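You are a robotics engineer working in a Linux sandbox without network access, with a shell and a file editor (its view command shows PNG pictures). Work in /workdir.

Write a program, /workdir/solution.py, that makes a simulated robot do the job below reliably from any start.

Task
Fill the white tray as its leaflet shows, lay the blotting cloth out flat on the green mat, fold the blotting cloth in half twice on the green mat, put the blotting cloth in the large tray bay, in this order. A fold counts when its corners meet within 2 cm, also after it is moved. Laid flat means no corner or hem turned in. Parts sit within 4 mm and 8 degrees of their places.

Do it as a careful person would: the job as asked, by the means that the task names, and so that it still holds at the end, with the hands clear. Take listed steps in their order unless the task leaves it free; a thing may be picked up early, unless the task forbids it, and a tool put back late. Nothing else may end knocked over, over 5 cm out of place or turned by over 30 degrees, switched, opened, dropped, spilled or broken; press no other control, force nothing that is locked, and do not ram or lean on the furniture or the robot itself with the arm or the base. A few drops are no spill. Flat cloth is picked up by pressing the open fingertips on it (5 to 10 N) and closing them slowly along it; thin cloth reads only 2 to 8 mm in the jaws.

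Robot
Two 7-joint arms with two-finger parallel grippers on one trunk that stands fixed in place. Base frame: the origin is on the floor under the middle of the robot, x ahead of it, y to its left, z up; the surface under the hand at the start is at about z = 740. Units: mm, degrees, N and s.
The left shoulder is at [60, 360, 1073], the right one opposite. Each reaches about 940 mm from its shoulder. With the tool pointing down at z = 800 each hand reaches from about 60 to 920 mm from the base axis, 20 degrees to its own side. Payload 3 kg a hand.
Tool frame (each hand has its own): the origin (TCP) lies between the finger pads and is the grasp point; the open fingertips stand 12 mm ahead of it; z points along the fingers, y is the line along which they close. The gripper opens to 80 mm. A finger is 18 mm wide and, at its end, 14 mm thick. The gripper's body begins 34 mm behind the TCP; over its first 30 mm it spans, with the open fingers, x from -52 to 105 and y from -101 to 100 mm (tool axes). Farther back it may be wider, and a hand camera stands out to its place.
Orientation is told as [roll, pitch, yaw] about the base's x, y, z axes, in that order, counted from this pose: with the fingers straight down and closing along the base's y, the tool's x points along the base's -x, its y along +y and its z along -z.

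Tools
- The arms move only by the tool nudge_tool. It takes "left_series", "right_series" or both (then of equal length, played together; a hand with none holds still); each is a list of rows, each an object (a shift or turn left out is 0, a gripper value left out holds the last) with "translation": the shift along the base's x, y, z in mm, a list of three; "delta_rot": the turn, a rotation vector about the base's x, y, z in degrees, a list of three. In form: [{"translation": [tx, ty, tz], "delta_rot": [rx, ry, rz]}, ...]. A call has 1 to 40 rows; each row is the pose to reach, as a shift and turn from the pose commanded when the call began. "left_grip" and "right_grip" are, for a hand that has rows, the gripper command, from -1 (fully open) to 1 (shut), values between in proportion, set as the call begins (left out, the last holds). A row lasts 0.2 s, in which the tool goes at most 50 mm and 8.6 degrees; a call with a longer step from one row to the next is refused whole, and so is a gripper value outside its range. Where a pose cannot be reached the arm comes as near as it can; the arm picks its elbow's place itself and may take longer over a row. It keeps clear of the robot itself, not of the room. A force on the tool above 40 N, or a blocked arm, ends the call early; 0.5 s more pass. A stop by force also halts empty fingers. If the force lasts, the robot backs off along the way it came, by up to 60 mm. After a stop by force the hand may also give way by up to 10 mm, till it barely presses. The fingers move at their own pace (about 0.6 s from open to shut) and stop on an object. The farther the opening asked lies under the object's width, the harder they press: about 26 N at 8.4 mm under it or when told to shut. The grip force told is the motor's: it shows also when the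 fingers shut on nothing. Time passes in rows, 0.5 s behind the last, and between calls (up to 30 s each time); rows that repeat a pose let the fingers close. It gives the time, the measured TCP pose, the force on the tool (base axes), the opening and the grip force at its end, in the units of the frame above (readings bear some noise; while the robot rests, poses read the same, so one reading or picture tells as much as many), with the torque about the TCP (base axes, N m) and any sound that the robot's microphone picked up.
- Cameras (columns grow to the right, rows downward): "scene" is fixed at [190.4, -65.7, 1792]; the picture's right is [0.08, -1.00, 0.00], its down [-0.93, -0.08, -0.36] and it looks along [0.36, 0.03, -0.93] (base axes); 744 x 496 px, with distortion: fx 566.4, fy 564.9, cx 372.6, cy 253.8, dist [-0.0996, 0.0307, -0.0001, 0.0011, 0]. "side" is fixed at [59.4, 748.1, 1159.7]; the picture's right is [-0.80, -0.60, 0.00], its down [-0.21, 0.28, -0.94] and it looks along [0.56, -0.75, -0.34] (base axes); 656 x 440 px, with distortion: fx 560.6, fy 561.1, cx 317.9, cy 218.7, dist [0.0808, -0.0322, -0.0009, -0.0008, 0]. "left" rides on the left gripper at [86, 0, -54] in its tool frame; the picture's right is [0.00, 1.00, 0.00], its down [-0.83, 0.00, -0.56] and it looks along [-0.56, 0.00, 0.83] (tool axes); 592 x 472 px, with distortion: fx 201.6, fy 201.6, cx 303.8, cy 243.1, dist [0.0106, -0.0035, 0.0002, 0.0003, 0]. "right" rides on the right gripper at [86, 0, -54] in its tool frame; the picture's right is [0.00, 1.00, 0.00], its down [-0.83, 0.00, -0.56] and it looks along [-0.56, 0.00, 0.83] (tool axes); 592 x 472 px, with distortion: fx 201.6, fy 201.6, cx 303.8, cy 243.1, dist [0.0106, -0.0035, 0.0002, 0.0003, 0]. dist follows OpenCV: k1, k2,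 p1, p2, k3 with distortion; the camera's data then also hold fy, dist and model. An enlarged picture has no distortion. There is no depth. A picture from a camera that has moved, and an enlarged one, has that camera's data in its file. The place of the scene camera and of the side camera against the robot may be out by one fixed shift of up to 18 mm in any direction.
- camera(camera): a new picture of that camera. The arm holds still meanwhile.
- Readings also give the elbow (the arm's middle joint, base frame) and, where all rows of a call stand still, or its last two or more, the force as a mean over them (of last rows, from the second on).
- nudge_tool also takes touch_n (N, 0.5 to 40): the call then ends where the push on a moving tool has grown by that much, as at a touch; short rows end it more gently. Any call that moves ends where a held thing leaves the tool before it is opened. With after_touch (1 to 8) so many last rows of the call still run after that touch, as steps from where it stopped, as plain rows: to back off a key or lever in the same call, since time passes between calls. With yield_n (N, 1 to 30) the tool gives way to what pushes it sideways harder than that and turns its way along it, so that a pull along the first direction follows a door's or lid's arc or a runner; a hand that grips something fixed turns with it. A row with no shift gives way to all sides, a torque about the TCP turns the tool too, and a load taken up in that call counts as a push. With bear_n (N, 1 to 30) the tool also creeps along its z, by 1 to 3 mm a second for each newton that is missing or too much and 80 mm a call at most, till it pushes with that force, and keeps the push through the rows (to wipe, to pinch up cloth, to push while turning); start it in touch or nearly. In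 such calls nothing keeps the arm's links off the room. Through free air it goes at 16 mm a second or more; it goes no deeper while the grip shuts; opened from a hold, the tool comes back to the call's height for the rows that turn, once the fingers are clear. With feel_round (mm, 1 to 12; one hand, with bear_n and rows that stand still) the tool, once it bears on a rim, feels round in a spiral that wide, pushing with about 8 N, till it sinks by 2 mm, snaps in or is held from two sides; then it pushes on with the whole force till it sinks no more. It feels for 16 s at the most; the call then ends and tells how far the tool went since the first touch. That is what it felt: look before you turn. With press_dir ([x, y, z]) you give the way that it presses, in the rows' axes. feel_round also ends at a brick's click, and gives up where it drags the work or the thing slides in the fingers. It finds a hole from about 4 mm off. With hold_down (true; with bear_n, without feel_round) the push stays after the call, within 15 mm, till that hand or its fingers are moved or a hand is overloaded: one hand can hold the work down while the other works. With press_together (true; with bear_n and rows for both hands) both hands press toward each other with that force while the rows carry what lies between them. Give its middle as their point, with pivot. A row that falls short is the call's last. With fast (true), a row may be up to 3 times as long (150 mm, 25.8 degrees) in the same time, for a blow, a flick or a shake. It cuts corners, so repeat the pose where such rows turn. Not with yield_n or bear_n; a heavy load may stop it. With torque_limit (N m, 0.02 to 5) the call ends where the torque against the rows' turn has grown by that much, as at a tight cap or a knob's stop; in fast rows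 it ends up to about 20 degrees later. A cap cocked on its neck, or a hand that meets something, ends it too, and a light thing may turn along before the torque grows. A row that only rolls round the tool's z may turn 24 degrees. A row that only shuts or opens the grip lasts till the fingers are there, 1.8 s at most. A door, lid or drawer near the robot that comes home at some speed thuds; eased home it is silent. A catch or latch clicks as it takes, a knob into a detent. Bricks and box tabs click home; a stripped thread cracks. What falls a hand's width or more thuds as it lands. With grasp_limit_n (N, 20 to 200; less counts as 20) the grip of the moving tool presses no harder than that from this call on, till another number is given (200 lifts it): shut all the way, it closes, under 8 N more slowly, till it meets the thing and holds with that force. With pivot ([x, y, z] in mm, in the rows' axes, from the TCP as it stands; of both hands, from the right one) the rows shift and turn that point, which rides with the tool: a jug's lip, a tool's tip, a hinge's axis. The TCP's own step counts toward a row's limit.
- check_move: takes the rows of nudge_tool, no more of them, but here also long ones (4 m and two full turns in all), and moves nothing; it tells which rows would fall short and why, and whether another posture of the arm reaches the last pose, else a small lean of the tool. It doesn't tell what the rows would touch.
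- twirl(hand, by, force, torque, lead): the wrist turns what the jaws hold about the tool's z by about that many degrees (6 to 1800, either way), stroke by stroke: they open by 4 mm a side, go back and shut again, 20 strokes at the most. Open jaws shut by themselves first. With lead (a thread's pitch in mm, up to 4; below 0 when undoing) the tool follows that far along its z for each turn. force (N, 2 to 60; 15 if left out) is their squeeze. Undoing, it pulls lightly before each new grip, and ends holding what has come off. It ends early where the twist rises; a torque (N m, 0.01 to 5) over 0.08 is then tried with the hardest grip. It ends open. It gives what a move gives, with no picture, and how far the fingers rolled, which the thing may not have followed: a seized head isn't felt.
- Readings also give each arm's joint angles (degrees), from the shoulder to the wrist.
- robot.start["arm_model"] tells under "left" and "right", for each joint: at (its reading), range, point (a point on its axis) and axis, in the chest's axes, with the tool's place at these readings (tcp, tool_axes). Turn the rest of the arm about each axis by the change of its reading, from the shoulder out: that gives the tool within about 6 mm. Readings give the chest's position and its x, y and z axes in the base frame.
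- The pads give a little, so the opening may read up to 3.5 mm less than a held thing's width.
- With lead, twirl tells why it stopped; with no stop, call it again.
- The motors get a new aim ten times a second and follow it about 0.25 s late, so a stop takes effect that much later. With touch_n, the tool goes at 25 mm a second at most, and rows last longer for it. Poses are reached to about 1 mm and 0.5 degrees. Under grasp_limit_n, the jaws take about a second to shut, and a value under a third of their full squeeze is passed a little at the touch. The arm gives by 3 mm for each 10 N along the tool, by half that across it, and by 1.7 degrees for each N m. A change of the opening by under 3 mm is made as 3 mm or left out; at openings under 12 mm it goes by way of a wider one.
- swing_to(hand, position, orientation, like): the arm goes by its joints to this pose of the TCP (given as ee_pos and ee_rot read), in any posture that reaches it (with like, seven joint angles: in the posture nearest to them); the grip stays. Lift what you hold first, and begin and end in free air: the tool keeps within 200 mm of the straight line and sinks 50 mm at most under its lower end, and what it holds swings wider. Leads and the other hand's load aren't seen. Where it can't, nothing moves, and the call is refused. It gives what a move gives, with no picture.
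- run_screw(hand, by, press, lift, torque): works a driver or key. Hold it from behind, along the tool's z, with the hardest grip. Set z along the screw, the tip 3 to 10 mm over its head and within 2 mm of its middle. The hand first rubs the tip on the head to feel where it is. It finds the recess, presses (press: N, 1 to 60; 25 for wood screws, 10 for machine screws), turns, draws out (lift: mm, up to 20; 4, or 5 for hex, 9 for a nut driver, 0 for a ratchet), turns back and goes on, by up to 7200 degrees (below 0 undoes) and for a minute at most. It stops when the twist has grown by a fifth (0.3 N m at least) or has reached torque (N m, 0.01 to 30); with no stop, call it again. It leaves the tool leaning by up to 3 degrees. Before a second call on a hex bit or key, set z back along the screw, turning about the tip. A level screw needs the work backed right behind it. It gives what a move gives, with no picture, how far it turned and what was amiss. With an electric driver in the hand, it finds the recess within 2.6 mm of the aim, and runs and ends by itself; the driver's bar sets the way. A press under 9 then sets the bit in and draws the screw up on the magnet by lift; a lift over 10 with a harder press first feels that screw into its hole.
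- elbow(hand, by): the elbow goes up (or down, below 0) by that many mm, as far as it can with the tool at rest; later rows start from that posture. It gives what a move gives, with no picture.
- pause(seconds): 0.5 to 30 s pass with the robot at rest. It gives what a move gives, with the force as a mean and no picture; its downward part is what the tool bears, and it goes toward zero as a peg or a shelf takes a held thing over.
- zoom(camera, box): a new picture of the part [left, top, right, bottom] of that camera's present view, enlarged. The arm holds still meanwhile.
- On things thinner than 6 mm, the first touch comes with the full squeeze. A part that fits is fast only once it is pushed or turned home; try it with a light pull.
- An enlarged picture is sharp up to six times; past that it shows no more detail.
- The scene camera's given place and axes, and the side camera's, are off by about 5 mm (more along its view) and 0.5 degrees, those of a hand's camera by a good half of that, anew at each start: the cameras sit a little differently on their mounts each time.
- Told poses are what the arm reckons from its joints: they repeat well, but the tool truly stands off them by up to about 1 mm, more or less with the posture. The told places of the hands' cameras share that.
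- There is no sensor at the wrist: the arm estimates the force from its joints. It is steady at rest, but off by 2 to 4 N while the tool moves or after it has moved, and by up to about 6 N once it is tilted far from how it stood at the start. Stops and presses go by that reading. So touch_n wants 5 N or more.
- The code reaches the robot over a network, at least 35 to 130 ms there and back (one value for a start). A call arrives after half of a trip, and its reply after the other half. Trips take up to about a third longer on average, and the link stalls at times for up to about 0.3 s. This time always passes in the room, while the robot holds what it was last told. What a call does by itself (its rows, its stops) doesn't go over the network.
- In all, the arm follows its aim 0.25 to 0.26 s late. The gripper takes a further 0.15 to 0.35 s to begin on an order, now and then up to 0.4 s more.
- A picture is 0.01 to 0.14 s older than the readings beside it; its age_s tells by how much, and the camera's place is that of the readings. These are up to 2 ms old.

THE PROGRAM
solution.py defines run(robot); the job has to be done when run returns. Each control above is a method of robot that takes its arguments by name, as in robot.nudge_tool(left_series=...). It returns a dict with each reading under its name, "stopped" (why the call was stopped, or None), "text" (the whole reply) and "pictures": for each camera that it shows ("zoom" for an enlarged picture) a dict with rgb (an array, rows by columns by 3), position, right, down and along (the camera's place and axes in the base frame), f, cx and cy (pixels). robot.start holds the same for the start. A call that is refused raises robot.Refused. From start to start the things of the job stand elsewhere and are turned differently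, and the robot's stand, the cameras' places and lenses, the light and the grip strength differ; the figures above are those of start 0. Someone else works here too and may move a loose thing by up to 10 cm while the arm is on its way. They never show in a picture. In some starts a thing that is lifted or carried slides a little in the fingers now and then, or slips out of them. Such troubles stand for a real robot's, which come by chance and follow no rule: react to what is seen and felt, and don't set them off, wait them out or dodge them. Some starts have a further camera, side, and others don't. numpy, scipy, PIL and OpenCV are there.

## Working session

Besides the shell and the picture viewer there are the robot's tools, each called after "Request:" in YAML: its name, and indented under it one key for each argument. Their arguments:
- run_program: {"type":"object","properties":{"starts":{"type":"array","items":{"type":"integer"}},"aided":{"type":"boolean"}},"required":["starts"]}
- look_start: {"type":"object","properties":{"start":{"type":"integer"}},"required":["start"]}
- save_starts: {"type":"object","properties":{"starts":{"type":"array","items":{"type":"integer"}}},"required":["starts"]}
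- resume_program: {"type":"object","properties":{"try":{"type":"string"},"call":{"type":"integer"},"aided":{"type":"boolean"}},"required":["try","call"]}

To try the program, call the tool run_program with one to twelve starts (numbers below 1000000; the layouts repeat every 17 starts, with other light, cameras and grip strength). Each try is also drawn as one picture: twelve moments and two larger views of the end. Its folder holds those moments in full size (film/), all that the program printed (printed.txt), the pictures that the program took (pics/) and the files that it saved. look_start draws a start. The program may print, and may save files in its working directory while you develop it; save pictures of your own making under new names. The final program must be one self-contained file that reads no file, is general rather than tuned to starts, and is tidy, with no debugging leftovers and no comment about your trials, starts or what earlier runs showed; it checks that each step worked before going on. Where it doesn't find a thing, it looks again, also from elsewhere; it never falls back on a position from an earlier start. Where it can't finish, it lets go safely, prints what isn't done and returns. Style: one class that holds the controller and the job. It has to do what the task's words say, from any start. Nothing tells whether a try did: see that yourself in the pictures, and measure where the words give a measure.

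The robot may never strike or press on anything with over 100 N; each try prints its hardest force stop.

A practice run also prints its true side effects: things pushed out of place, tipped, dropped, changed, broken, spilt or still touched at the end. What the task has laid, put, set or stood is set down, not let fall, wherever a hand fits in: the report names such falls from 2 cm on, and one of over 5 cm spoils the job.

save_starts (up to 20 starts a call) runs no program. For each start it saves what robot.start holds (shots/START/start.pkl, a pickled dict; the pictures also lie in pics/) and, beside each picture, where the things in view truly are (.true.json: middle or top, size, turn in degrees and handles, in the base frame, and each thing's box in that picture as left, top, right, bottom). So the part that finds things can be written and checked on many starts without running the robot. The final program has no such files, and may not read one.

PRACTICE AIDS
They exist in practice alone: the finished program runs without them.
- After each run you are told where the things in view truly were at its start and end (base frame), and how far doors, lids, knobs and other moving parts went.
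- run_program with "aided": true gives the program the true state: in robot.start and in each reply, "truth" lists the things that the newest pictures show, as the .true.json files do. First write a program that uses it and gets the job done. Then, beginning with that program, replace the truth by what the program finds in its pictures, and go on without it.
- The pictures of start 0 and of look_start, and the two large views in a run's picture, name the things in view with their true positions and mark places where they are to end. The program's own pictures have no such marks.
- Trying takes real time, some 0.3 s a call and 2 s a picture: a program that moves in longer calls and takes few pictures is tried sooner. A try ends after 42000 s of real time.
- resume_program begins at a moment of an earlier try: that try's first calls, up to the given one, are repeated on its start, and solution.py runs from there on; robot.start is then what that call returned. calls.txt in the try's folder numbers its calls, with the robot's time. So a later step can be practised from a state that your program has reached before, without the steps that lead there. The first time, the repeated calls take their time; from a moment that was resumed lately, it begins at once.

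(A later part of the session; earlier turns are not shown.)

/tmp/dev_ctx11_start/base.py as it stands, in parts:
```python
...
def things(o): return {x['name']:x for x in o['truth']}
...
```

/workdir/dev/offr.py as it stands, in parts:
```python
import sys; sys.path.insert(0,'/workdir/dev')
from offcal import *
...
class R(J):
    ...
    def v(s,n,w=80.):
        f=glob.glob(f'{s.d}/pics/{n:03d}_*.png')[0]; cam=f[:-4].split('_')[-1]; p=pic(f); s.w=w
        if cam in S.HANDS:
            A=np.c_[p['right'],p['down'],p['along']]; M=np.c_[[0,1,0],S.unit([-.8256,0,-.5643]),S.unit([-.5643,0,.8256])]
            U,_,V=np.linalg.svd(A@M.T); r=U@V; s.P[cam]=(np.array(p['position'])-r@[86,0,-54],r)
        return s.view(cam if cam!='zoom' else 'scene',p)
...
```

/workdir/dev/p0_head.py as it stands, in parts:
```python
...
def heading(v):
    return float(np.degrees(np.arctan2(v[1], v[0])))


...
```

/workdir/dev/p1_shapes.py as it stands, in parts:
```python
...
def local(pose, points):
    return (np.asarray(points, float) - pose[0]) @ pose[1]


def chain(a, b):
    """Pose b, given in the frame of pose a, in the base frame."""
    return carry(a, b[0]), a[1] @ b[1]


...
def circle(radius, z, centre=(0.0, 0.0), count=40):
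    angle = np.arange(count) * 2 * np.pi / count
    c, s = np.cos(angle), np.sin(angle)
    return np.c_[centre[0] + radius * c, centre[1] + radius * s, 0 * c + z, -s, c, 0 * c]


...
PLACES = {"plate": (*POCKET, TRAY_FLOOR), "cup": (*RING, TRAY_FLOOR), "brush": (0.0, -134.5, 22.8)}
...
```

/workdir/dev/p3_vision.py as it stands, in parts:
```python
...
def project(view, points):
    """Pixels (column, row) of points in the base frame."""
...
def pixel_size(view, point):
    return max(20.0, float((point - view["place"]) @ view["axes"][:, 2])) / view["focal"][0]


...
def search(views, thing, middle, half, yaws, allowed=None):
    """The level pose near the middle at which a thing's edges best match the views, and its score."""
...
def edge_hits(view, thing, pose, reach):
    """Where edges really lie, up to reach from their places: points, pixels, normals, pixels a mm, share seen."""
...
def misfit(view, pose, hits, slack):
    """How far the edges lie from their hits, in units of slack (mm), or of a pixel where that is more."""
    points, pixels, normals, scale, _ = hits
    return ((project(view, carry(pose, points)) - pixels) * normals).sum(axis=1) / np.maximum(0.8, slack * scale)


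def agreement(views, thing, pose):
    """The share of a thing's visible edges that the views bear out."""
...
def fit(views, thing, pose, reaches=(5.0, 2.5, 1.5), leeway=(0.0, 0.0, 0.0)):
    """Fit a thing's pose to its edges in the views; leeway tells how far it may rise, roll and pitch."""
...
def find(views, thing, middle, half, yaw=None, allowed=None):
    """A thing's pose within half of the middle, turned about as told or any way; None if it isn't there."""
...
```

View /tmp/t106.png

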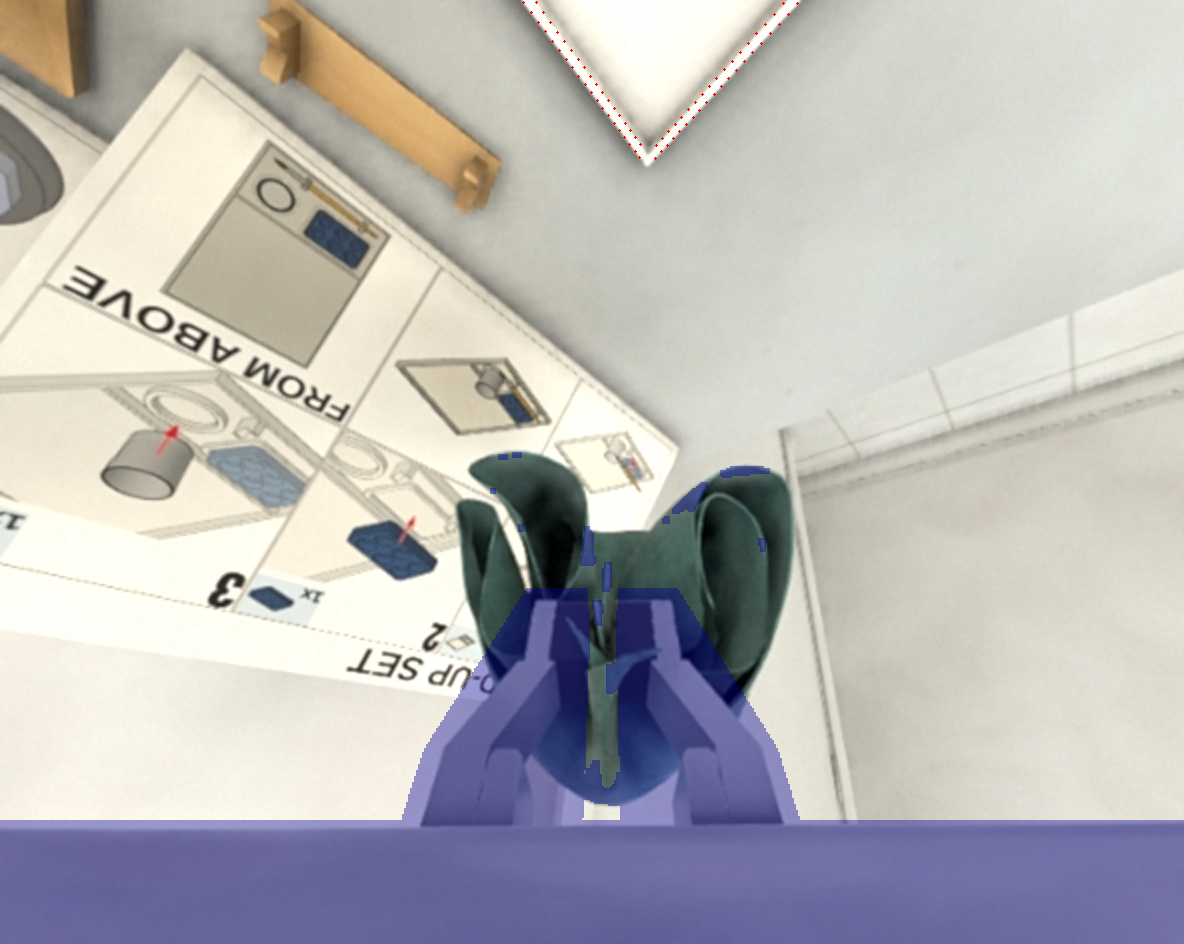

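```bash
cd /workdir; ls runs/078_start109/ runs/078_start109/film; ls runs/078_start109/pics/*.png | tail -22 | xargs -n1 basename | tr '\n' ' '; cat dev/mont.py; cat dev/t_v10.py; cat dev/t_rep.py dev/t_all.py
```

```text
runs/078_start109/:
calls.txt
film
film.png
pics
printed.txt
solution.py

runs/078_start109/film:
00_0s.png
01_25s.png
02_63s.png
03_92s.png
04_119s.png
05_150s.png
06_187s.png
07_239s.png
08_296s.png
09_375s.png
10_474s.png
11_576s.png
193_zoom.png 197_right.png 198_left.png 226_zoom.png 233_zoom.png 234_zoom.png 237_right.png 238_left.png 249_zoom.png 251_right.png 289_zoom.png 291_right.png 302_right.png 324_zoom.png 325_zoom.png 326_zoom.png 327_zoom.png 328_zoom.png 331_left.png 333_left.png 337_right.png 340_left.png import sys,cv2,numpy as np
# mont.py out cols width files...
out,cols,w=sys.argv[1],int(sys.argv[2]),int(sys.argv[3]); fs=sys.argv[4:]
ims=[]
for f in fs:
    im=cv2.imread(f); im=cv2.resize(im,(w,int(im.shape[0]*w/im.shape[1])),interpolation=cv2.INTER_AREA if w<im.shape[1] else cv2.INTER_CUBIC)
    cv2.putText(im,f.split('/')[-1][:-4][:24],(3,14),0,.45,(0,0,255),1); ims.append(im)
h=max(i.shape[0] for i in ims)
ims=[np.pad(i,((0,h-i.shape[0]),(0,0),(0,0))) for i in ims]
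while len(ims)%cols: ims.append(ims[0]*0)
cv2.imwrite(out,np.vstack([np.hstack(ims[i:i+cols]) for i in range(0,len(ims),cols)]))
    def sub(self,tag,origin=None,hand='right'):
        r=self.robot.camera(camera=hand); t={t['name']:t for t in r.get('truth',[])}.get('blotting cloth') or self.tr().get('blotting cloth')
        if t is None: return
        C=np.array(t['own_corners'],float)[self.order]
        p,r=self.pose(hand); L=(C-carry((p,r),[0,0,TIP]))@r*[1,1,-1] if origin is None else local(origin,C)
        I=lambda a:str(np.round(a).astype(int).tolist()).replace(' ','')
        with open('sub.txt','a') as f: print(tag,round(np.linalg.norm(C[:,None]-C,axis=2).max()),I(L),round(lowest((p,r),0)[0]-BENCH,1),self.width(hand),self.state['right_wrist_force'],file=f)
        self.C=C
    def lay_packet(self, hand, angle, place):
        inward, lean = toward(angle), toward(angle)[:2] * CORNER_PITCH
        end = place - inward * (PACKET_HALF - CORNER_DEPTH); O=(end,turn(UP*(angle+180)))
        way = [end + inward * (PACKET_HANG + 4 - s) + UP * z for s, z in self.laying_way(PACKET_HANG, 30, 6)]
        self.sub('up')
        self.carry_cloth([{hand: self.tips(hand, point, angle, 0, lean)} for point in [way[0] + UP * 15] + way])
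        self.grip([hand], 64, 4)
        self.shift([hand], UP * 45, 15)
        self.sub('rel',O)
        if self.AST:
            spot = end + inward * (48 - CORNER_DEPTH)
            self.move({hand: self.tips(hand, spot + UP * 50, angle)}, 20, opening=24)
            self.grip([hand], 24, 2)
            pose = self.tips(hand, spot + UP * 0.3, angle)
            self.press({hand: pose}, 0)
            self.sub('ast',O)
            for opening in (38, 52, 66):
                self.slide({hand: pose}, 3, opening)
            self.sub('spr',O)
            self.shift([hand], UP * 50, 12)
            self.sub('off',O)
        self.grip([hand], 0)
        pin = end + inward * (56 - CORNER_DEPTH) + UP
        self.move({hand: self.pinning(hand, pin + UP * 50, -inward)}, 20)
        self.press({hand: self.pinning(hand, pin, -inward)}, 0)
        self.sub('pin',O)
        for opening in range(16, 65, 16):
            self.move({hand: self.pinning(hand, pin, -inward, opening)}, 4, opening=opening)
            if opening==32: self.sub('s32',O)
        self.shift([hand], UP * 50, 12)
        self.sub('end',O)
    def run(self):
        import traceback
        global CORNER_DEPTH
        self.AST=1; self.fill_tray=lambda *a:None
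        try:
            self.calibrate(); self.survey('tray','leaflet','rest',*PLACES); self.see_cloth()
            for self.stage,step in enumerate((self.spread_cloth,self.fold_across,self.fold_over,self.put_away)):
                self.attempt(step); self.see_cloth(carry(self.things["tray"], [*BAY, 0]) if self.stage == 3 else self.cloth_place())
                if self.stage!=1: self.rep(self.cloth_stage())
                if self.cloth_stage()!=self.stage+1: return
            plain=self.corners
            def corners(o):
                K=plain(o); j=int(np.argmin([norm(k-self.C.mean(0)) for k in K]))
                return [K[(j-1+n)%4] for n in range(4)]
            self.check_cloth=lambda v:None
            for self.AST,CORNER_DEPTH in ((1,19),):
                self.cloth=self.cloth+UP*TRAY_FLOOR; self.corners=corners; self.put_away(); self.corners=plain
                self.see_cloth(carry(self.things["tray"], [*BAY, 0])); self.rep('again')
        except Exception as e:
            print(traceback.format_exc()[-400:] if not isinstance(e,RuntimeError) else e)
    def rep(self,tag):
        import pickle
        t=self.tr().get('blotting cloth'); K=np.array(self.corners(self.cloth))
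        I=lambda a:str(np.round(a).astype(int).tolist()).replace(' ','')
        self.kept=getattr(self,'kept',[])+[(tag,self.cloth,t)]; pickle.dump((self.kept,self.things,self.errors,self.white),open('kept.pkl','wb')); pickle.dump({k:getattr(self,k) for k in ('things','errors','white','overview','tray_home','filled')},open('job.pkl','wb'))
        seen=I([norm(K[i]-K[(i+1)%4]) for i in range(4)])
        if t is None: return print('S',tag,seen)
        C=np.array(t['own_corners'],float); D=np.linalg.norm(C[:,None]-C,axis=2)
        if self.stage==0:
            print('S',tag,t['lies_open'],round(area(self.cloth)/270**2,3),I([corner_angle(self.cloth,c) for c in K]),'z',t['top_z'])
            self.order=[int(np.argmin(np.linalg.norm(C-K[i],axis=1))) for i in (2,1,0,3)]
        elif self.stage==1:
            C=C[self.order]; print('S',tag,I(C[1]-C[0]),I(C[2]-C[3]),seen)
        else:
            C=C[self.order]; print('S',tag,'GAP',round(D.max()),I(C[1:]-C[0]),seen,t['top_z'])
    def stage_log(self):
        s=self._cs(); self.rep(s); return s
    def play(self,paths,opening=None,**o):
        r=self._play(paths,opening,**o)
        if not r and 'touch_n' not in o:
            import inspect
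            print('STOP',[f.function for f in inspect.stack()[1:4] if f.function not in('move','shift','w','run','<module>')][:2],str(self.state['stopped'])[68:80] or self.state['stopped'],end=' ')
        return r
    def stage_log(self):
        s=self._cs(); self.rep(s); return s
    def run(self):
        import traceback
        self.log_parts()
        self.wrap_log('make_room',lambda r:r and f"slid {(self.things['tray'][0]-self.tray_home[0])[:2].round()}")
        self._cs=self.cloth_stage; self.cloth_stage=self.stage_log
        try: self._run()
        except Exception as e: print(traceback.format_exc()[-500:])
        self.end_parts()
```

```bash
cd /workdir; python3 dev/mont.py /tmp/m.png 3 520 runs/078_start109/pics/289_zoom.png runs/078_start109/pics/291_right.png runs/078_start109/pics/302_right.png runs/078_start109/pics/324_zoom.png runs/078_start109/pics/337_right.png runs/078_start109/film/11_576s.png; cat runs/077_start*/sub.txt | head -150
```

```text
up 11 [[21,0,8],[26,-1,7],[19,-5,9],[23,-3,18]] 249.7 4.6 [-0.2, -0.4, -1.0]
rel 14 [[28,-1,6],[31,1,9],[23,-6,11],[23,-2,19]] 55.0 63.5 [0.6, 0.4, -1.3]
ast 18 [[30,1,1],[30,2,11],[23,-6,14],[20,-3,15]] 7.0 23.6 [-0.1, -4.1, 8.9]
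spr 12 [[30,2,1],[32,2,3],[27,-8,5],[23,-5,8]] 7.8 66.1 [0.5, -2.6, 0.8]
off 14 [[30,2,1],[33,3,4],[27,-8,6],[22,-5,9]] 53.2 66.1 [0.9, -0.4, -2.0]
pin 14 [[30,2,1],[31,3,4],[26,-7,6],[20,-4,9]] 5.9 0.0 [-0.9, -0.2, 6.6]
s32 11 [[27,3,1],[29,3,2],[25,-6,4],[22,-5,5]] 7.1 32.3 [1.0, 1.8, 6.9]
end 13 [[28,4,1],[30,4,3],[25,-6,5],[21,-5,7]] 55.2 64.2 [0.3, -1.8, -1.3]
up 27 [[14,0,-1],[28,3,5],[22,-3,14],[20,12,22]] 249.3 4.2 [-1.4, 0.1, 1.4]
rel 23 [[23,1,1],[33,1,9],[23,1,13],[20,-2,24]] 55.0 63.8 [-1.9, 0.5, -0.2]
ast 21 [[28,-2,1],[33,3,2],[23,0,3],[18,-1,16]] 7.0 23.8 [-1.9, -1.2, 6.9]
spr 17 [[27,-2,1],[33,1,2],[23,-1,3],[18,-4,9]] 7.4 65.5 [-0.8, -1.3, 3.1]
off 18 [[27,-2,1],[33,1,3],[23,-1,4],[17,-6,9]] 54.4 66.0 [-0.7, -0.1, 0.3]
pin 19 [[27,-2,1],[33,1,3],[23,-1,3],[16,-5,9]] 6.1 0.0 [-1.2, 0.5, 4.3]
s32 15 [[25,-2,1],[31,1,3],[21,-1,3],[17,-6,4]] 6.9 32.2 [-0.2, 1.9, 5.3]
end 17 [[26,-3,1],[32,2,3],[22,-2,3],[17,-6,8]] 56.5 64.5 [-0.7, 0.0, 0.1]
up 282 [[-30,70,-229],[75,-27,-260],[-61,19,-214],[2,0,11]] 248.7 2.0 [-0.1, 0.4, 1.0]
rel 239 [[-216,-20,13],[-100,26,1],[-232,-3,18],[7,6,9]] 55.3 63.5 [-1.2, 0.5, 0.2]
ast 234 [[-217,-21,13],[-99,24,1],[-231,-4,19],[2,0,10]] 5.8 23.5 [-0.1, 0.3, 3.8]
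spr 235 [[-215,-21,12],[-99,26,1],[-228,-5,20],[4,24,6]] 5.9 66.0 [-1.1, 0.7, 4.5]
off 237 [[-215,-21,12],[-98,25,2],[-230,-4,20],[5,21,8]] 54.3 66.2 [-1.0, 0.5, 0.5]
pin 237 [[-215,-21,13],[-98,25,1],[-230,-4,19],[6,20,8]] 5.0 0.0 [-0.1, -0.5, 2.9]
s32 237 [[-217,-21,13],[-98,25,1],[-231,-3,19],[5,20,8]] 6.0 32.0 [-0.5, 0.7, 1.4]
end 235 [[-217,-20,12],[-98,25,1],[-231,-3,19],[3,18,10]] 56.6 64.0 [-0.8, -0.2, 0.0]
up 27 [[16,1,-3],[22,2,3],[22,-4,9],[24,-9,20]] 249.4 4.2 [-0.2, 2.2, 0.0]
rel 21 [[20,-2,2],[26,-4,7],[26,-2,15],[25,0,22]] 55.7 63.7 [1.4, 0.3, -0.3]
ast 15 [[24,-6,1],[29,-7,1],[27,0,8],[25,0,13]] 7.3 23.7 [-0.2, 0.7, 4.8]
spr 12 [[24,-17,1],[29,-18,1],[29,-13,8],[24,-15,11]] 8.0 65.9 [0.4, 1.8, 1.7]
off 12 [[25,-17,1],[29,-18,1],[29,-14,7],[24,-16,12]] 55.5 66.2 [-1.2, -1.0, -1.0]
pin 13 [[25,-17,1],[29,-18,1],[29,-14,7],[24,-15,12]] 6.5 0.0 [-0.8, 1.4, 0.5]
s32 7 [[24,-17,0],[29,-20,1],[28,-15,4],[25,-15,5]] 7.3 32.3 [-1.0, 2.7, 2.2]
end 10 [[25,-17,1],[29,-19,1],[28,-16,6],[25,-17,10]] 57.1 64.3 [-0.9, -0.6, -3.1]
up 25 [[18,0,0],[25,0,11],[21,-4,8],[24,-7,23]] 248.8 4.3 [-0.2, 0.0, 0.2]
rel 21 [[27,2,1],[31,5,13],[25,0,14],[23,0,22]] 55.8 64.1 [2.0, 0.4, 0.4]
ast 16 [[29,-2,1],[32,3,5],[25,0,4],[21,0,15]] 7.3 24.1 [0.1, -2.7, 5.7]
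spr 11 [[29,-2,1],[31,3,6],[26,-1,6],[21,-1,9]] 7.6 65.2 [0.2, -2.1, 2.5]
off 13 [[29,-2,1],[31,3,6],[25,0,6],[20,-3,10]] 55.3 65.5 [1.4, 0.6, -0.7]
pin 13 [[29,-2,1],[31,3,6],[25,0,6],[20,-4,9]] 6.2 0.0 [0.0, -0.4, 3.1]
s32 11 [[28,-3,1],[30,2,4],[25,-2,4],[21,-4,5]] 7.3 32.0 [-0.7, 1.6, 3.4]
end 11 [[28,-1,1],[31,3,5],[26,-1,5],[22,-3,9]] 56.8 64.4 [0.9, 0.1, -2.2]
up 21 [[12,-1,-4],[22,-1,7],[16,1,6],[19,1,17]] 249.5 5.6 [-1.1, 0.4, 0.5]
rel 17 [[19,-8,1],[26,-6,10],[18,-10,10],[17,-9,18]] 55.5 64.4 [-0.4, 0.4, 0.6]
ast 23 [[24,-12,1],[26,-10,7],[20,-16,4],[8,-17,17]] 7.6 24.4 [1.4, -2.1, 7.5]
spr 17 [[23,-12,1],[26,-10,3],[19,-17,2],[13,-19,10]] 8.0 65.6 [0.7, -0.8, 2.7]
off 15 [[23,-11,1],[26,-10,4],[19,-17,2],[14,-17,9]] 55.5 66.0 [0.2, 0.1, -1.2]
pin 15 [[23,-11,1],[26,-10,4],[19,-17,2],[14,-17,10]] 6.7 0.0 [-0.4, 0.3, 5.4]
s32 12 [[21,-11,1],[24,-10,2],[17,-18,2],[15,-18,5]] 8.0 32.2 [0.3, 2.7, 5.0]
end 12 [[22,-11,1],[26,-10,5],[18,-17,2],[16,-18,8]] 57.0 64.2 [-0.3, 0.0, 0.8]
up 235 [[15,62,-213],[20,0,-15],[16,-1,-2],[12,-1,13]] 249.1 2.4 [-0.6, 0.5, 1.2]
rel 246 [[-208,-101,2],[17,-15,1],[16,0,8],[16,-1,18]] 55.6 63.8 [-0.7, 0.4, -0.6]
ast 241 [[-212,-99,3],[15,-19,1],[12,-8,9],[5,-8,21]] 8.1 23.8 [-0.8, -1.2, 10.4]
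spr 242 [[-205,-101,2],[17,-6,1],[13,4,9],[2,14,36]] 8.7 65.8 [0.2, 0.4, 1.5]
off 247 [[-206,-102,2],[17,-7,1],[15,6,7],[15,6,24]] 54.7 65.8 [-0.1, 1.5, -1.5]
pin 249 [[-208,-102,4],[18,-6,1],[13,12,8],[11,4,21]] 7.9 0.0 [-0.5, -0.3, 9.0]
s32 252 [[-207,-104,0],[15,-5,1],[10,21,2],[15,15,10]] 8.9 31.6 [2.0, 3.3, 8.4]
end 251 [[-207,-104,-1],[16,-6,1],[13,14,6],[17,9,13]] 56.6 64.0 [0.2, 0.5, -0.4]
up 27 [[18,2,-5],[23,-3,4],[21,-5,9],[24,11,20]] 249.6 4.1 [-0.5, 0.3, -0.2]
rel 25 [[23,12,1],[27,13,10],[22,13,15],[22,8,26]] 55.7 64.1 [-1.0, 1.0, -1.8]
ast 15 [[26,18,1],[28,17,5],[24,15,6],[22,10,13]] 7.1 24.1 [-1.1, -0.2, 3.7]
spr 14 [[26,20,1],[28,20,2],[24,17,3],[19,13,10]] 7.5 65.5 [-0.2, 0.8, 0.9]
off 13 [[26,20,1],[28,20,2],[24,18,3],[20,12,9]] 54.6 65.8 [0.5, -0.1, -0.7]
pin 13 [[26,20,1],[28,20,2],[24,17,3],[19,13,8]] 5.9 0.0 [0.3, -0.9, 3.6]
s32 9 [[24,21,1],[26,20,2],[23,18,3],[22,13,6]] 7.2 32.2 [0.0, 1.9, 2.8]
end 10 [[24,20,1],[27,20,2],[23,18,3],[22,13,7]] 57.0 64.1 [0.4, 0.5, 0.1]
up 24 [[16,2,-4],[22,10,8],[21,-3,6],[23,-3,18]] 249.4 5.3 [0.6, -3.0, -1.9]
rel 14 [[24,-2,1],[29,-2,10],[23,-5,11],[21,-2,15]] 55.8 64.2 [-0.7, 1.0, -2.3]
ast 14 [[27,-5,1],[28,-3,10],[24,-4,9],[21,-4,14]] 7.1 24.2 [1.0, -1.5, 5.6]
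spr 10 [[26,-4,1],[28,-5,7],[23,-7,7],[20,-7,8]] 7.6 66.2 [1.0, -1.1, 2.2]
off 10 [[26,-4,1],[29,-4,7],[24,-6,7],[20,-6,8]] 54.8 66.5 [1.9, 0.6, -2.2]
pin 9 [[26,-4,1],[29,-4,7],[24,-6,7],[20,-6,7]] 6.2 0.0 [1.9, -0.8, 4.8]
s32 7 [[26,-5,1],[28,-4,5],[23,-6,5],[21,-7,6]] 7.2 32.2 [3.4, 2.0, 3.4]
end 9 [[25,-4,1],[28,-3,6],[23,-5,6],[21,-7,7]] 57.9 64.4 [3.5, -0.9, -4.0]
up 20 [[5,-1,0],[15,1,-2],[12,2,5],[16,2,16]] 248.7 5.3 [1.1, -1.2, 0.2]
rel 19 [[12,0,1],[21,1,6],[14,-1,9],[13,-6,19]] 54.8 64.2 [3.5, -2.7, -1.0]
ast 18 [[15,-7,1],[24,-1,3],[16,-4,3],[11,-6,14]] 6.7 24.2 [0.3, -1.5, 7.9]
spr 16 [[15,-15,1],[22,-10,5],[15,-15,3],[9,-18,11]] 7.1 66.0 [2.0, -0.5, 2.1]
off 16 [[16,-15,1],[23,-9,5],[15,-14,3],[11,-18,9]] 54.0 66.5 [1.1, -1.0, -3.2]
pin 14 [[15,-15,1],[22,-10,5],[14,-15,3],[11,-18,8]] 5.8 0.0 [4.0, -3.6, 3.3]
s32 14 [[14,-17,1],[22,-11,3],[14,-17,2],[11,-19,4]] 6.9 32.2 [4.6, 1.3, 2.6]
end 16 [[14,-16,1],[22,-10,4],[14,-16,3],[11,-20,8]] 56.6 64.4 [0.8, -0.2, -2.0]
up 26 [[26,7,-5],[15,2,-1],[25,-3,9],[26,12,20]] 249.1 4.6 [0.7, -2.1, -0.7]
rel 29 [[26,-5,1],[20,-7,2],[28,-1,14],[30,-2,28]] 54.9 64.2 [0.0, -2.1, -0.5]
ast 25 [[31,9,4],[33,4,1],[29,-2,13],[25,-8,21]] 7.4 24.2 [-1.7, -2.9, 7.8]
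spr 18 [[32,6,3],[33,-2,1],[31,-4,8],[28,-6,16]] 8.2 66.0 [0.7, -0.6, 0.7]
off 19 [[31,7,3],[33,-1,1],[32,-3,9],[28,-7,16]] 54.5 66.0 [0.3, -0.9, -1.1]
pin 21 [[32,6,3],[33,-3,2],[30,-5,11],[26,-6,19]] 6.4 0.0 [-0.1, -2.3, 6.5]
s32 15 [[30,6,1],[33,-3,1],[32,-3,3],[32,-8,7]] 7.3 32.1 [2.5, 3.0, 4.0]
end 18 [[31,7,1],[33,-3,1],[32,-3,6],[32,-8,11]] 56.7 64.2 [1.3, -0.7, 1.3]
up 249 [[48,34,-222],[55,36,-230],[9,2,-10],[15,1,13]] 249.0 2.4 [-0.1, -1.9, 0.3]
rel 243 [[-184,-129,-3],[-188,-44,-2],[17,1,1],[21,0,14]] 54.8 64.5 [-1.2, -0.6, -0.1]
ast 234 [[-182,-129,-3],[-187,-44,-3],[15,-14,6],[14,-3,22]] 6.3 24.4 [0.3, -2.4, 5.4]
spr 231 [[-183,-132,-3],[-186,-43,-3],[14,-26,1],[19,-22,18]] 6.6 66.2 [-1.0, -1.0, 1.2]
off 232 [[-183,-132,-3],[-186,-43,-3],[16,-27,1],[22,-23,13]] 54.2 66.4 [0.0, -1.7, 0.2]
pin 232 [[-183,-132,-3],[-186,-43,-3],[15,-28,1],[22,-23,13]] 5.6 0.0 [-0.1, -1.8, 6.5]
s32 239 [[-185,-134,-3],[-184,-40,6],[15,-29,1],[27,-24,4]] 6.8 32.1 [0.8, 1.5, 4.8]
end 240 [[-185,-135,-3],[-185,-38,9],[17,-29,1],[28,-25,4]] 56.8 64.2 [0.8, -0.7, -1.4]
up 22 [[12,0,-2],[17,-2,20],[19,0,10],[19,0,18]] 250.3 3.6 [-1.9, -0.3, -0.9]
rel 24 [[20,-1,1],[19,8,23],[21,-4,16],[18,4,20]] 56.7 64.2 [-0.2, 0.8, -0.1]
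ast 20 [[23,-5,1],[25,9,15],[22,-2,13],[18,4,11]] 7.1 24.1 [-0.4, -1.8, 6.3]
spr 18 [[23,-6,1],[30,9,9],[25,-1,6],[20,6,6]] 7.7 65.9 [0.9, 0.3, 0.0]
off 19 [[23,-6,1],[29,9,10],[25,-1,6],[18,6,7]] 55.5 65.9 [0.5, -0.4, -1.0]
pin 19 [[23,-6,1],[29,9,10],[25,-1,7],[18,7,8]] 6.1 0.0 [0.2, -1.4, 2.5]
s32 17 [[22,-6,1],[29,8,6],[25,-2,5],[20,4,5]] 7.2 32.1 [0.6, 0.7, 0.5]
end 17 [[22,-6,1],[29,8,8],[24,-3,6],[19,5,6]] 58.0 64.0 [-1.9, -1.0, -2.0]
up 25 [[19,1,2],[27,2,12],[22,-5,10],[26,4,26]] 249.1 4.0 [0.6, -1.7, 0.1]
rel 28 [[20,4,1],[32,6,8],[27,1,12],[26,-3,27]] 55.6 64.0 [0.9, 0.5, -3.0]
ast 25 [[13,-16,1],[28,-8,1],[24,2,14],[20,-4,21]] 7.6 24.1 [0.3, -1.9, 9.2]
spr 27 [[12,4,2],[26,8,3],[22,19,7],[21,20,22]] 8.5 66.0 [0.8, -0.6, 0.8]
off 21 [[15,5,1],[29,13,1],[27,19,5],[27,16,14]] 54.5 66.0 [1.0, 0.1, -1.3]
pin 21 [[14,6,1],[29,13,1],[27,20,8],[26,16,16]] 6.0 0.0 [0.5, -0.4, 4.9]
s32 22 [[12,5,1],[29,17,1],[26,21,7],[27,17,8]] 7.3 32.0 [2.7, 2.2, 3.1]
end 22 [[13,6,1],[30,14,1],[26,19,7],[27,17,14]] 56.3 64.0 [0.4, 0.7, -1.2]
up 281 [[-73,47,-229],[75,-47,-263],[-32,44,-225],[21,1,8]] 248.8 2.0 [0.7, -1.7, -1.0]
rel 241 [[-210,-64,-3],[-82,60,8],[-164,-69,10],[21,3,11]] 54.4 63.7 [0.0, 0.5, -2.0]
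ast 237 [[-210,-64,-3],[-82,60,8],[-164,-70,10],[19,-4,15]] 5.3 23.8 [0.5, 1.2, 5.5]
spr 234 [[-211,-64,-3],[-81,60,8],[-164,-70,11],[21,-34,11]] 5.8 65.7 [0.7, -0.1, 0.4]
off 234 [[-211,-64,-3],[-81,60,8],[-164,-70,11],[21,-34,11]] 54.0 65.7 [1.4, 0.0, -1.6]
pin 234 [[-211,-64,-3],[-81,60,8],[-164,-70,11],[21,-32,10]] 5.0 0.0 [1.5, -0.8, 3.7]
s32 233 [[-211,-65,-3],[-81,60,8],[-166,-70,11],[19,-35,11]] 6.1 32.0 [3.1, 1.5, 1.7]
end 234 [[-211,-65,-3],[-81,61,8],[-165,-70,11],[20,-35,11]] 56.0 64.4 [0.4, -0.1, -1.6]
up 21 [[16,-1,-4],[24,5,7],[21,1,16],[15,-2,9]] 249.1 4.0 [1.0, -0.7, -0.5]
rel 18 [[23,1,1],[29,0,16],[22,1,17],[15,7,16]] 55.1 64.1 [1.4, -0.2, -1.0]
ast 15 [[26,-2,1],[28,2,11],[21,-1,11],[14,2,10]] 7.4 24.1 [-0.4, -0.1, 6.4]
spr 16 [[26,-2,1],[28,-1,12],[23,1,12],[16,3,12]] 8.3 65.9 [0.9, -0.3, 0.4]
off 16 [[26,-2,1],[29,0,12],[23,2,12],[16,4,12]] 54.4 65.9 [1.3, -0.2, 0.1]
pin 17 [[26,-2,1],[29,4,10],[23,4,11],[14,5,11]] 6.0 0.0 [0.4, -0.8, 6.2]
s32 12 [[24,-2,1],[28,4,4],[22,4,5],[16,5,5]] 7.4 32.0 [2.2, 1.3, 4.8]
end 12 [[24,-2,1],[28,4,7],[22,4,7],[16,4,8]] 56.5 64.4 [0.1, 0.1, -1.3]
up 261 [[-4,17,-223],[52,9,-258],[4,12,-241],[1,0,-2]] 248.9 1.4 [1.1, -1.4, -0.9]
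rel 196 [[-194,-20,31],[-105,3,3],[-144,-26,6],[0,-6,4]] 54.3 64.1 [1.0, -2.3, 0.1]
ast 195 [[-194,-20,31],[-105,3,3],[-144,-26,6],[0,-5,10]] 5.4 24.1 [-0.6, -0.9, 5.5]
spr 200 [[-194,-26,32],[-105,4,2],[-143,-24,6],[0,17,9]] 5.7 66.2 [-0.1, -1.0, 0.9]
off 202 [[-194,-26,32],[-105,4,2],[-143,-24,7],[2,17,7]] 53.7 66.2 [0.9, -1.3, -0.4]
pin 199 [[-194,-26,31],[-105,4,1],[-143,-24,6],[0,14,8]] 5.3 0.0 [0.3, -0.8, 6.1]
s32 193 [[-188,-33,27],[-105,4,1],[-144,-25,6],[-2,12,8]] 6.7 32.0 [2.3, -0.1, 3.2]
end 194 [[-188,-33,27],[-105,4,2],[-144,-25,6],[0,12,7]] 56.0 64.4 [2.0, -0.4, -0.9]
up 33 [[18,4,-4],[28,-2,9],[21,1,16],[-4,1,17]] 248.9 3.4 [1.5, 0.5, -0.4]
rel 34 [[26,1,1],[30,7,10],[21,-5,22],[2,-13,9]] 55.4 64.0 [2.1, 1.3, -1.0]
ast 20 [[28,-3,1],[30,3,6],[28,-7,10],[13,-6,11]] 6.9 24.1 [0.1, -0.2, 7.2]
spr 22 [[28,2,1],[31,6,4],[28,-3,12],[14,-6,8]] 7.1 65.7 [0.9, 1.4, 2.4]
off 21 [[28,3,1],[32,7,5],[28,-3,13],[14,-4,7]] 53.5 65.8 [1.7, 1.3, -0.3]
pin 20 [[28,3,1],[31,7,5],[27,-4,12],[14,-4,8]] 6.0 0.0 [0.5, 0.0, 4.6]
s32 17 [[26,2,1],[29,7,4],[28,-2,3],[16,-4,4]] 7.1 32.1 [2.6, 1.3, 3.7]
end 17 [[26,3,1],[29,7,4],[27,-2,11],[16,-4,7]] 56.5 64.2 [2.1, -0.3, -0.7]
```

View /tmp/m.png

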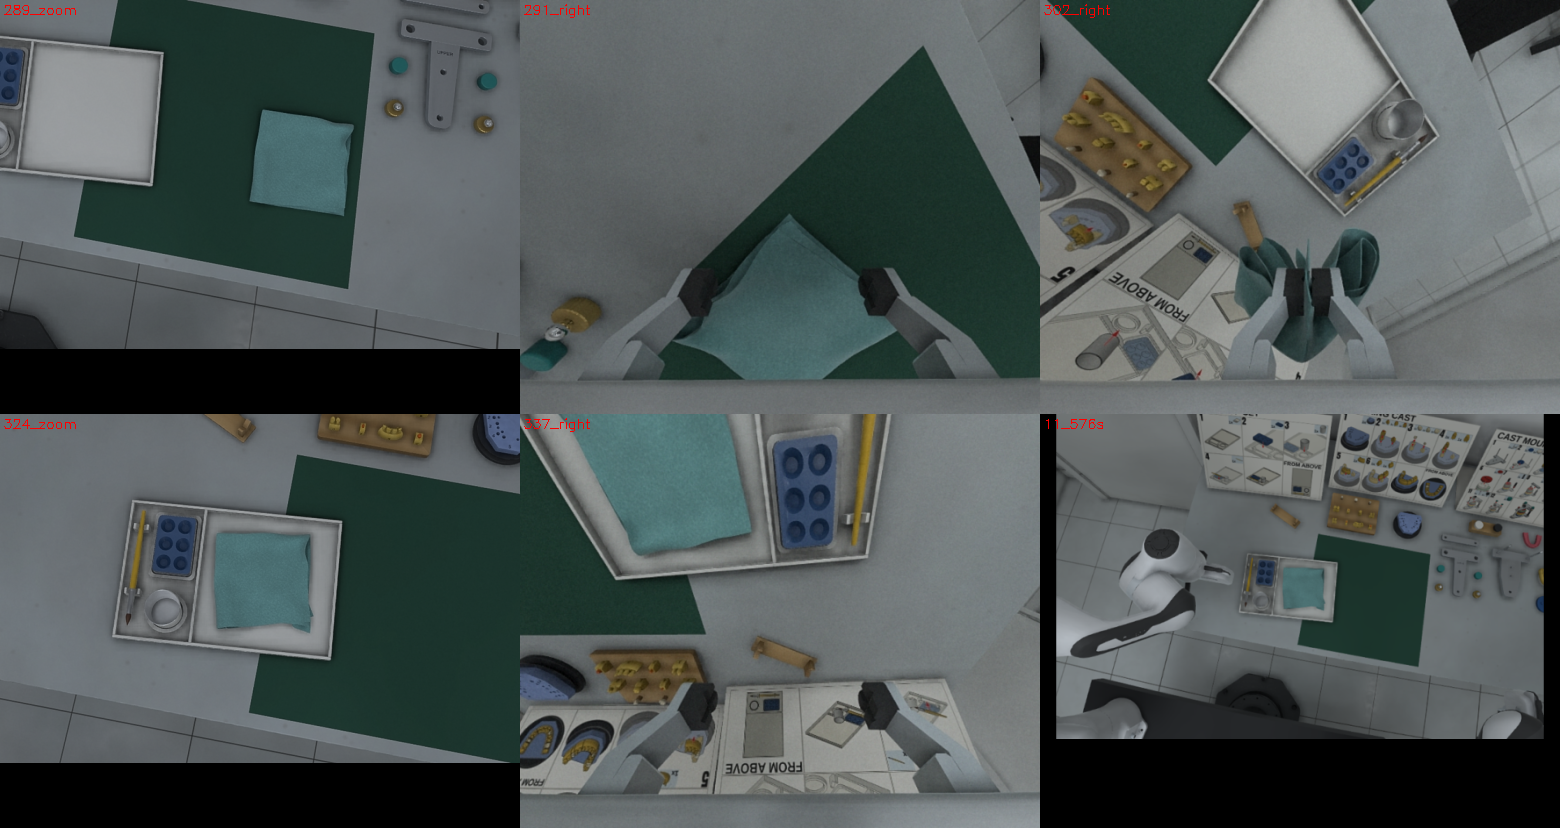

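```bash
cd /workdir; cat > /tmp/a4.py <<'E'
import sys; sys.path.insert(0,'/workdir/dev')
from offr import *
import glob
ims=[]
for s in (103,104,105,107,108,109,110,111,112,113):
    d=f'/workdir/runs/078_start{s}'
    fs=sorted(glob.glob(d+'/pics/*_zoom.png'))
    f=fs[-5]
    im=cv2.imread(f); b,g,r=[im[...,i].astype(float) for i in range(3)]
    m=(((g-r)>18)&(b>0.8*g)&(g>70)).astype(np.uint8)
    c=max(cv2.findContours(m,0,1)[0],key=cv2.contourArea); x,y,w,h=cv2.boundingRect(c); cx,cy=x+w//2,y+h//2
    k=2.2; M=np.array([[k,0,180-k*cx],[0,k,180-k*cy]])
    o=cv2.warpAffine(im,M,(360,360),flags=cv2.INTER_CUBIC); o=np.clip(o*(190./np.percentile(o,90)),0,255).astype(np.uint8)
    cv2.putText(o,str(s),(3,14),0,.5,(0,0,255),1); ims.append(o)
cv2.imwrite('/tmp/m.png',np.vstack([np.hstack(ims[:5]),np.hstack(ims[5:])]))
E
python3 /tmp/a4.py
```

```text
(no output)
```

View /tmp/m.png

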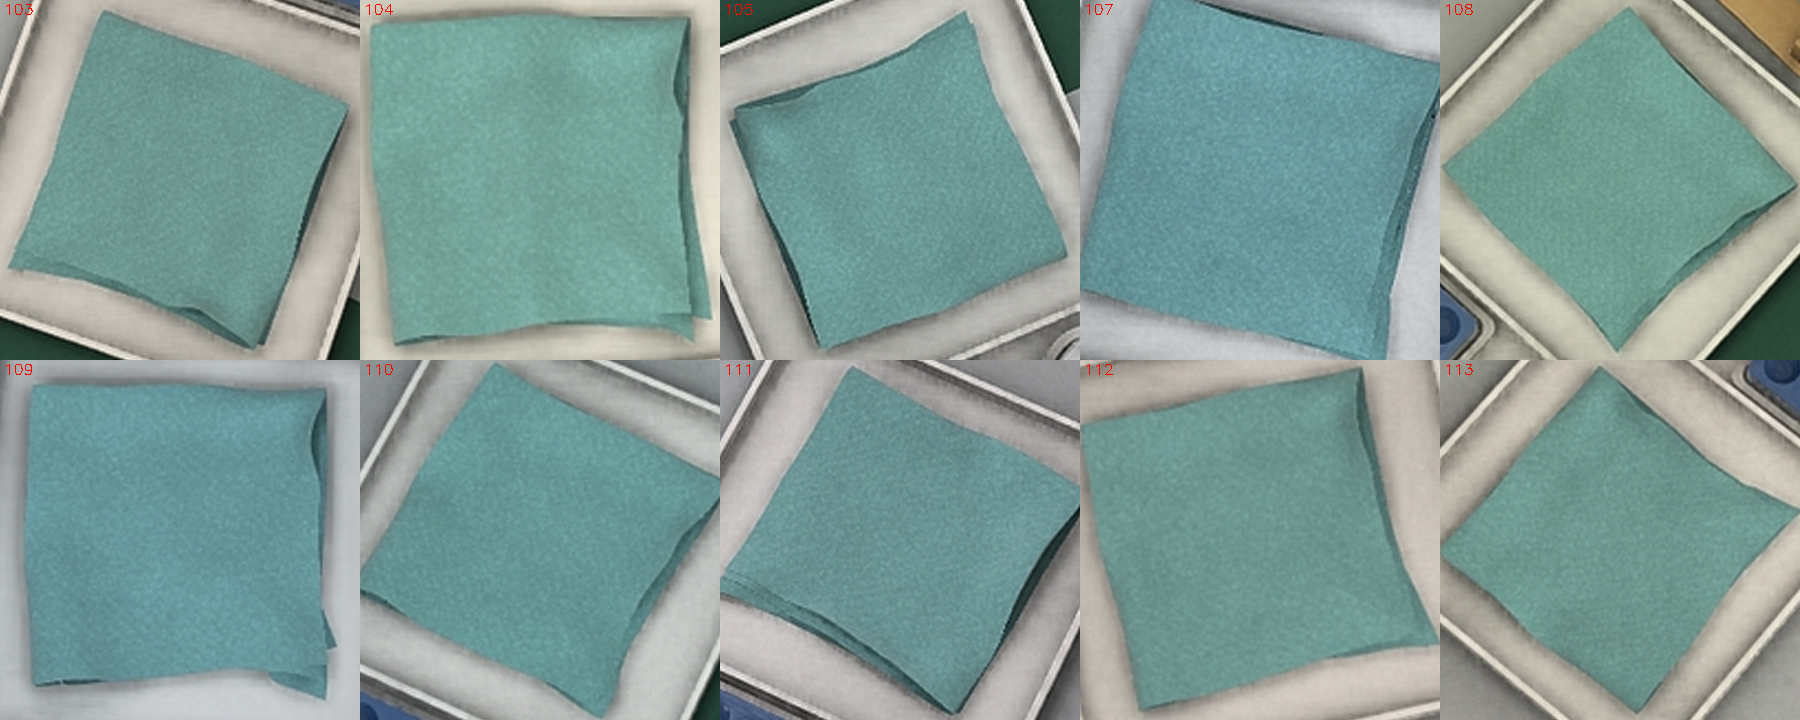

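```bash
cd /workdir; cat > /tmp/a5.py <<'E'
import sys; sys.path.insert(0,'/workdir/dev')
from offr import *
import glob
for s in (109,103,104,105,107,108,110,111,112,113):
    r=R(f'078_start{s}')
    fs=[int(f.split('/')[-1][:3]) for f in sorted(glob.glob(r.d+'/pics/*_zoom.png'))]
    allp=[f.split('/')[-1][:-4] for f in sorted(glob.glob(r.d+'/pics/*.png'))]
    sc=[r.v(n) for n in fs[-4:]]
    t=S.find(sc,'tray',r.things['tray'][0],110,S.heading(r.things['tray'][1][:,0]))
    out=[]
    for k in ('plate','cup','brush'):
        p=S.chain(t,(np.array(S.PLACES[k]),np.eye(3)))
        q=S.fit(sc,k,S.search(sc,k,p[0],25,[S.heading(p[1][:,0])])[1]); f=S.fit(sc,k,p)
        out.append(f'{k} search {S.local(t,q[0])[:2].round(1)} {S.agreement(sc,k,q):.2f} | fit {S.local(t,f[0])[:2].round(1)} {S.agreement(sc,k,f):.2f}')
    print(s,len(allp),allp[-3:]); print('   ','\n    '.join(out))
E
python3 /tmp/a5.py
```

```text
109 91 ['333_left', '337_right', '340_left']
    plate search [-40.1 -84.2] 0.97 | fit [-40.1 -84.2] 0.97
    cup search [ 67.1 -76. ] 0.24 | fit [ 58.9 -83.9] 0.55
    brush search [   0.  -134.1] 1.00 | fit [   0.  -134.1] 1.00
103 79 ['289_zoom', '290_zoom', '292_left']
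    plate search [-39.7 -83.7] 0.80 | fit [-39.7 -83.7] 0.80
    cup search [ 52.9 -70.6] 0.31 | fit [ 58.5 -83.5] 0.51
    brush search [   1.4 -134.2] 1.00 | fit [   1.4 -134.2] 1.00
104 72 ['274_zoom', '275_zoom', '277_right']
    plate search [-40.2 -84.7] 0.92 | fit [-40.2 -84.7] 0.92
    cup search [ 40.2 -80.3] 0.28 | fit [ 58.  -83.3] 0.84
    brush search [   2.5 -134.1] 0.93 | fit [   1.3 -134. ] 0.93
105 97 ['335_zoom', '336_zoom', '338_left']
    plate search [-40.  -84.3] 0.64 | fit [-40.  -84.3] 0.64
    cup search [ 51.9 -81.7] 0.17 | fit [ 53.9 -81.7] 0.41
    brush search [   1.4 -134.3] 1.00 | fit [   1.4 -134.3] 1.00
107 86 ['303_zoom', '304_zoom', '306_left']
    plate search [-40.1 -84.9] 0.89 | fit [-40.1 -84.9] 0.89
    cup search [ 53.2 -72.5] 0.44 | fit [ 58.3 -83.1] 0.67
    brush search [   0.8 -134.2] 1.00 | fit [   0.8 -134.2] 1.00
108 118 ['387_zoom', '388_zoom', '390_right']
    plate search [-40.7 -83.9] 1.00 | fit [-40.7 -83.9] 1.00
    cup search [ 64.1 -90.4] 0.17 | fit [ 57.2 -85.1] 0.44
    brush search [  -0.5 -134. ] 1.00 | fit [  -0.5 -134. ] 1.00
110 77 ['268_zoom', '269_zoom', '271_left']
    plate search [-40.7 -83.5] 0.96 | fit [-40.7 -83.5] 0.96
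    cup search [ 63.6 -91.8] 0.42 | fit [ 57.  -84.1] 0.54
    brush search [  -0.3 -133.9] 1.00 | fit [  -0.3 -133.9] 1.00
111 99 ['350_right', '353_left', '355_left']
    plate search [-39.6 -84.1] 0.96 | fit [-39.6 -84.1] 0.96
    cup search [ 62.4 -99.7] 0.28 | fit [ 58. -84.] 0.61
    brush search [  -1.5 -133.7] 0.99 | fit [  -1.5 -133.7] 0.99
112 73 ['273_zoom', '274_zoom', '276_left']
    plate search [-40.2 -84.8] 1.00 | fit [-40.2 -84.8] 1.00
    cup search [ 56.5 -65.4] 0.33 | fit [ 58.7 -83.3] 0.68
    brush search [   0.  -134.2] 1.00 | fit [   0.  -134.2] 1.00
113 89 ['325_zoom', '326_zoom', '328_right']
    plate search [-39.5 -84.4] 0.97 | fit [-39.5 -84.4] 0.97
    cup search [ 45.2 -68.6] 0.24 | fit [ 57.9 -84.1] 0.80
    brush search [   1.2 -134.3] 1.00 | fit [   1.2 -134.3] 1.00
```

```bash
cd /workdir; cat > /tmp/a6.py <<'E'
import sys; sys.path.insert(0,'/workdir/dev')
from offr import *
import glob
ims=[]
for s in (109,111,103,104,105,107,108,110,112,113):
    r=R(f'078_start{s}')
    fs=[int(f.split('/')[-1][:3]) for f in sorted(glob.glob(r.d+'/pics/*_zoom.png'))]
    allp=[int(f.split('/')[-1][:3]) for f in sorted(glob.glob(r.d+'/pics/*.png'))]
    sc=[r.v(n) for n in fs[-4:]]
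    t=S.find(sc,'tray',r.things['tray'][0],110,S.heading(r.things['tray'][1][:,0]))
    p0=S.chain(t,(np.array(S.PLACES['cup']),np.eye(3)))
    for n in [n for n in allp if n>fs[-1]][:1]:
        v=r.v(n); sc_,q=S.search([v],'cup',p0[0],25,[0]); q=S.fit([v],'cup',q)
        p=S.fit([v],'cup',p0)
        print(s,n,f'search {sc_:.2f} {S.local(t,q[0])[:2].round(1)} {S.agreement([v],"cup",q):.2f} | fit {S.local(t,p[0])[:2].round(1)} {S.agreement([v],"cup",p):.2f}')
        c=S.project(v,p[0]+[0,0,35]); h=int(50/S.pixel_size(v,p[0]+[0,0,50])); k=300/(2*h)
        M=np.array([[k,0,150-k*c[0]],[0,k,150-k*c[1]]])
        im=cv2.warpAffine(v['rgb'][:,:,::-1].astype(np.uint8),M,(300,300),flags=cv2.INTER_CUBIC)
        hits=S.edge_hits(v,'cup',p,3.0); ok=np.abs(S.misfit(v,p,hits,0.8))<1.1
        for u,o in zip(hits[1],ok): cv2.circle(im,tuple((M@[*u,1]).round().astype(int).tolist()),1,(0,255,0) if o else (0,0,255),-1)
        cv2.putText(im,str(s),(3,14),0,.5,(0,0,255),1); ims.append(im)
cv2.imwrite('/tmp/m.png',np.vstack([np.hstack(ims[:5]),np.hstack(ims[5:])]))
E
python3 /tmp/a6.py
```

```text
109 331 search 0.32 [ 58.6 -84.5] 0.45 | fit [ 58.6 -84.5] 0.44
111 350 search 0.33 [ 58.5 -83.8] 0.47 | fit [ 58.5 -83.9] 0.46
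103 292 search 0.43 [ 58.3 -83.7] 0.80 | fit [ 58.3 -83.6] 0.81
104 277 search 0.32 [ 59.3 -83.2] 0.60 | fit [ 59.3 -83.2] 0.59
105 338 search 0.38 [ 57.9 -82. ] 0.66 | fit [ 57.9 -82. ] 0.65
107 306 search 0.41 [ 57.7 -83.5] 0.79 | fit [ 57.8 -83.4] 0.79
108 390 search 0.41 [ 56.9 -84.9] 0.79 | fit [ 56.9 -84.9] 0.78
110 271 search 0.39 [ 57.4 -84.2] 0.70 | fit [ 57.4 -84.2] 0.70
112 276 search 0.38 [ 58.2 -83.7] 0.74 | fit [ 58.2 -83.7] 0.74
113 328 search 0.37 [ 59.  -84.4] 0.70 | fit [ 59.  -84.4] 0.71
```

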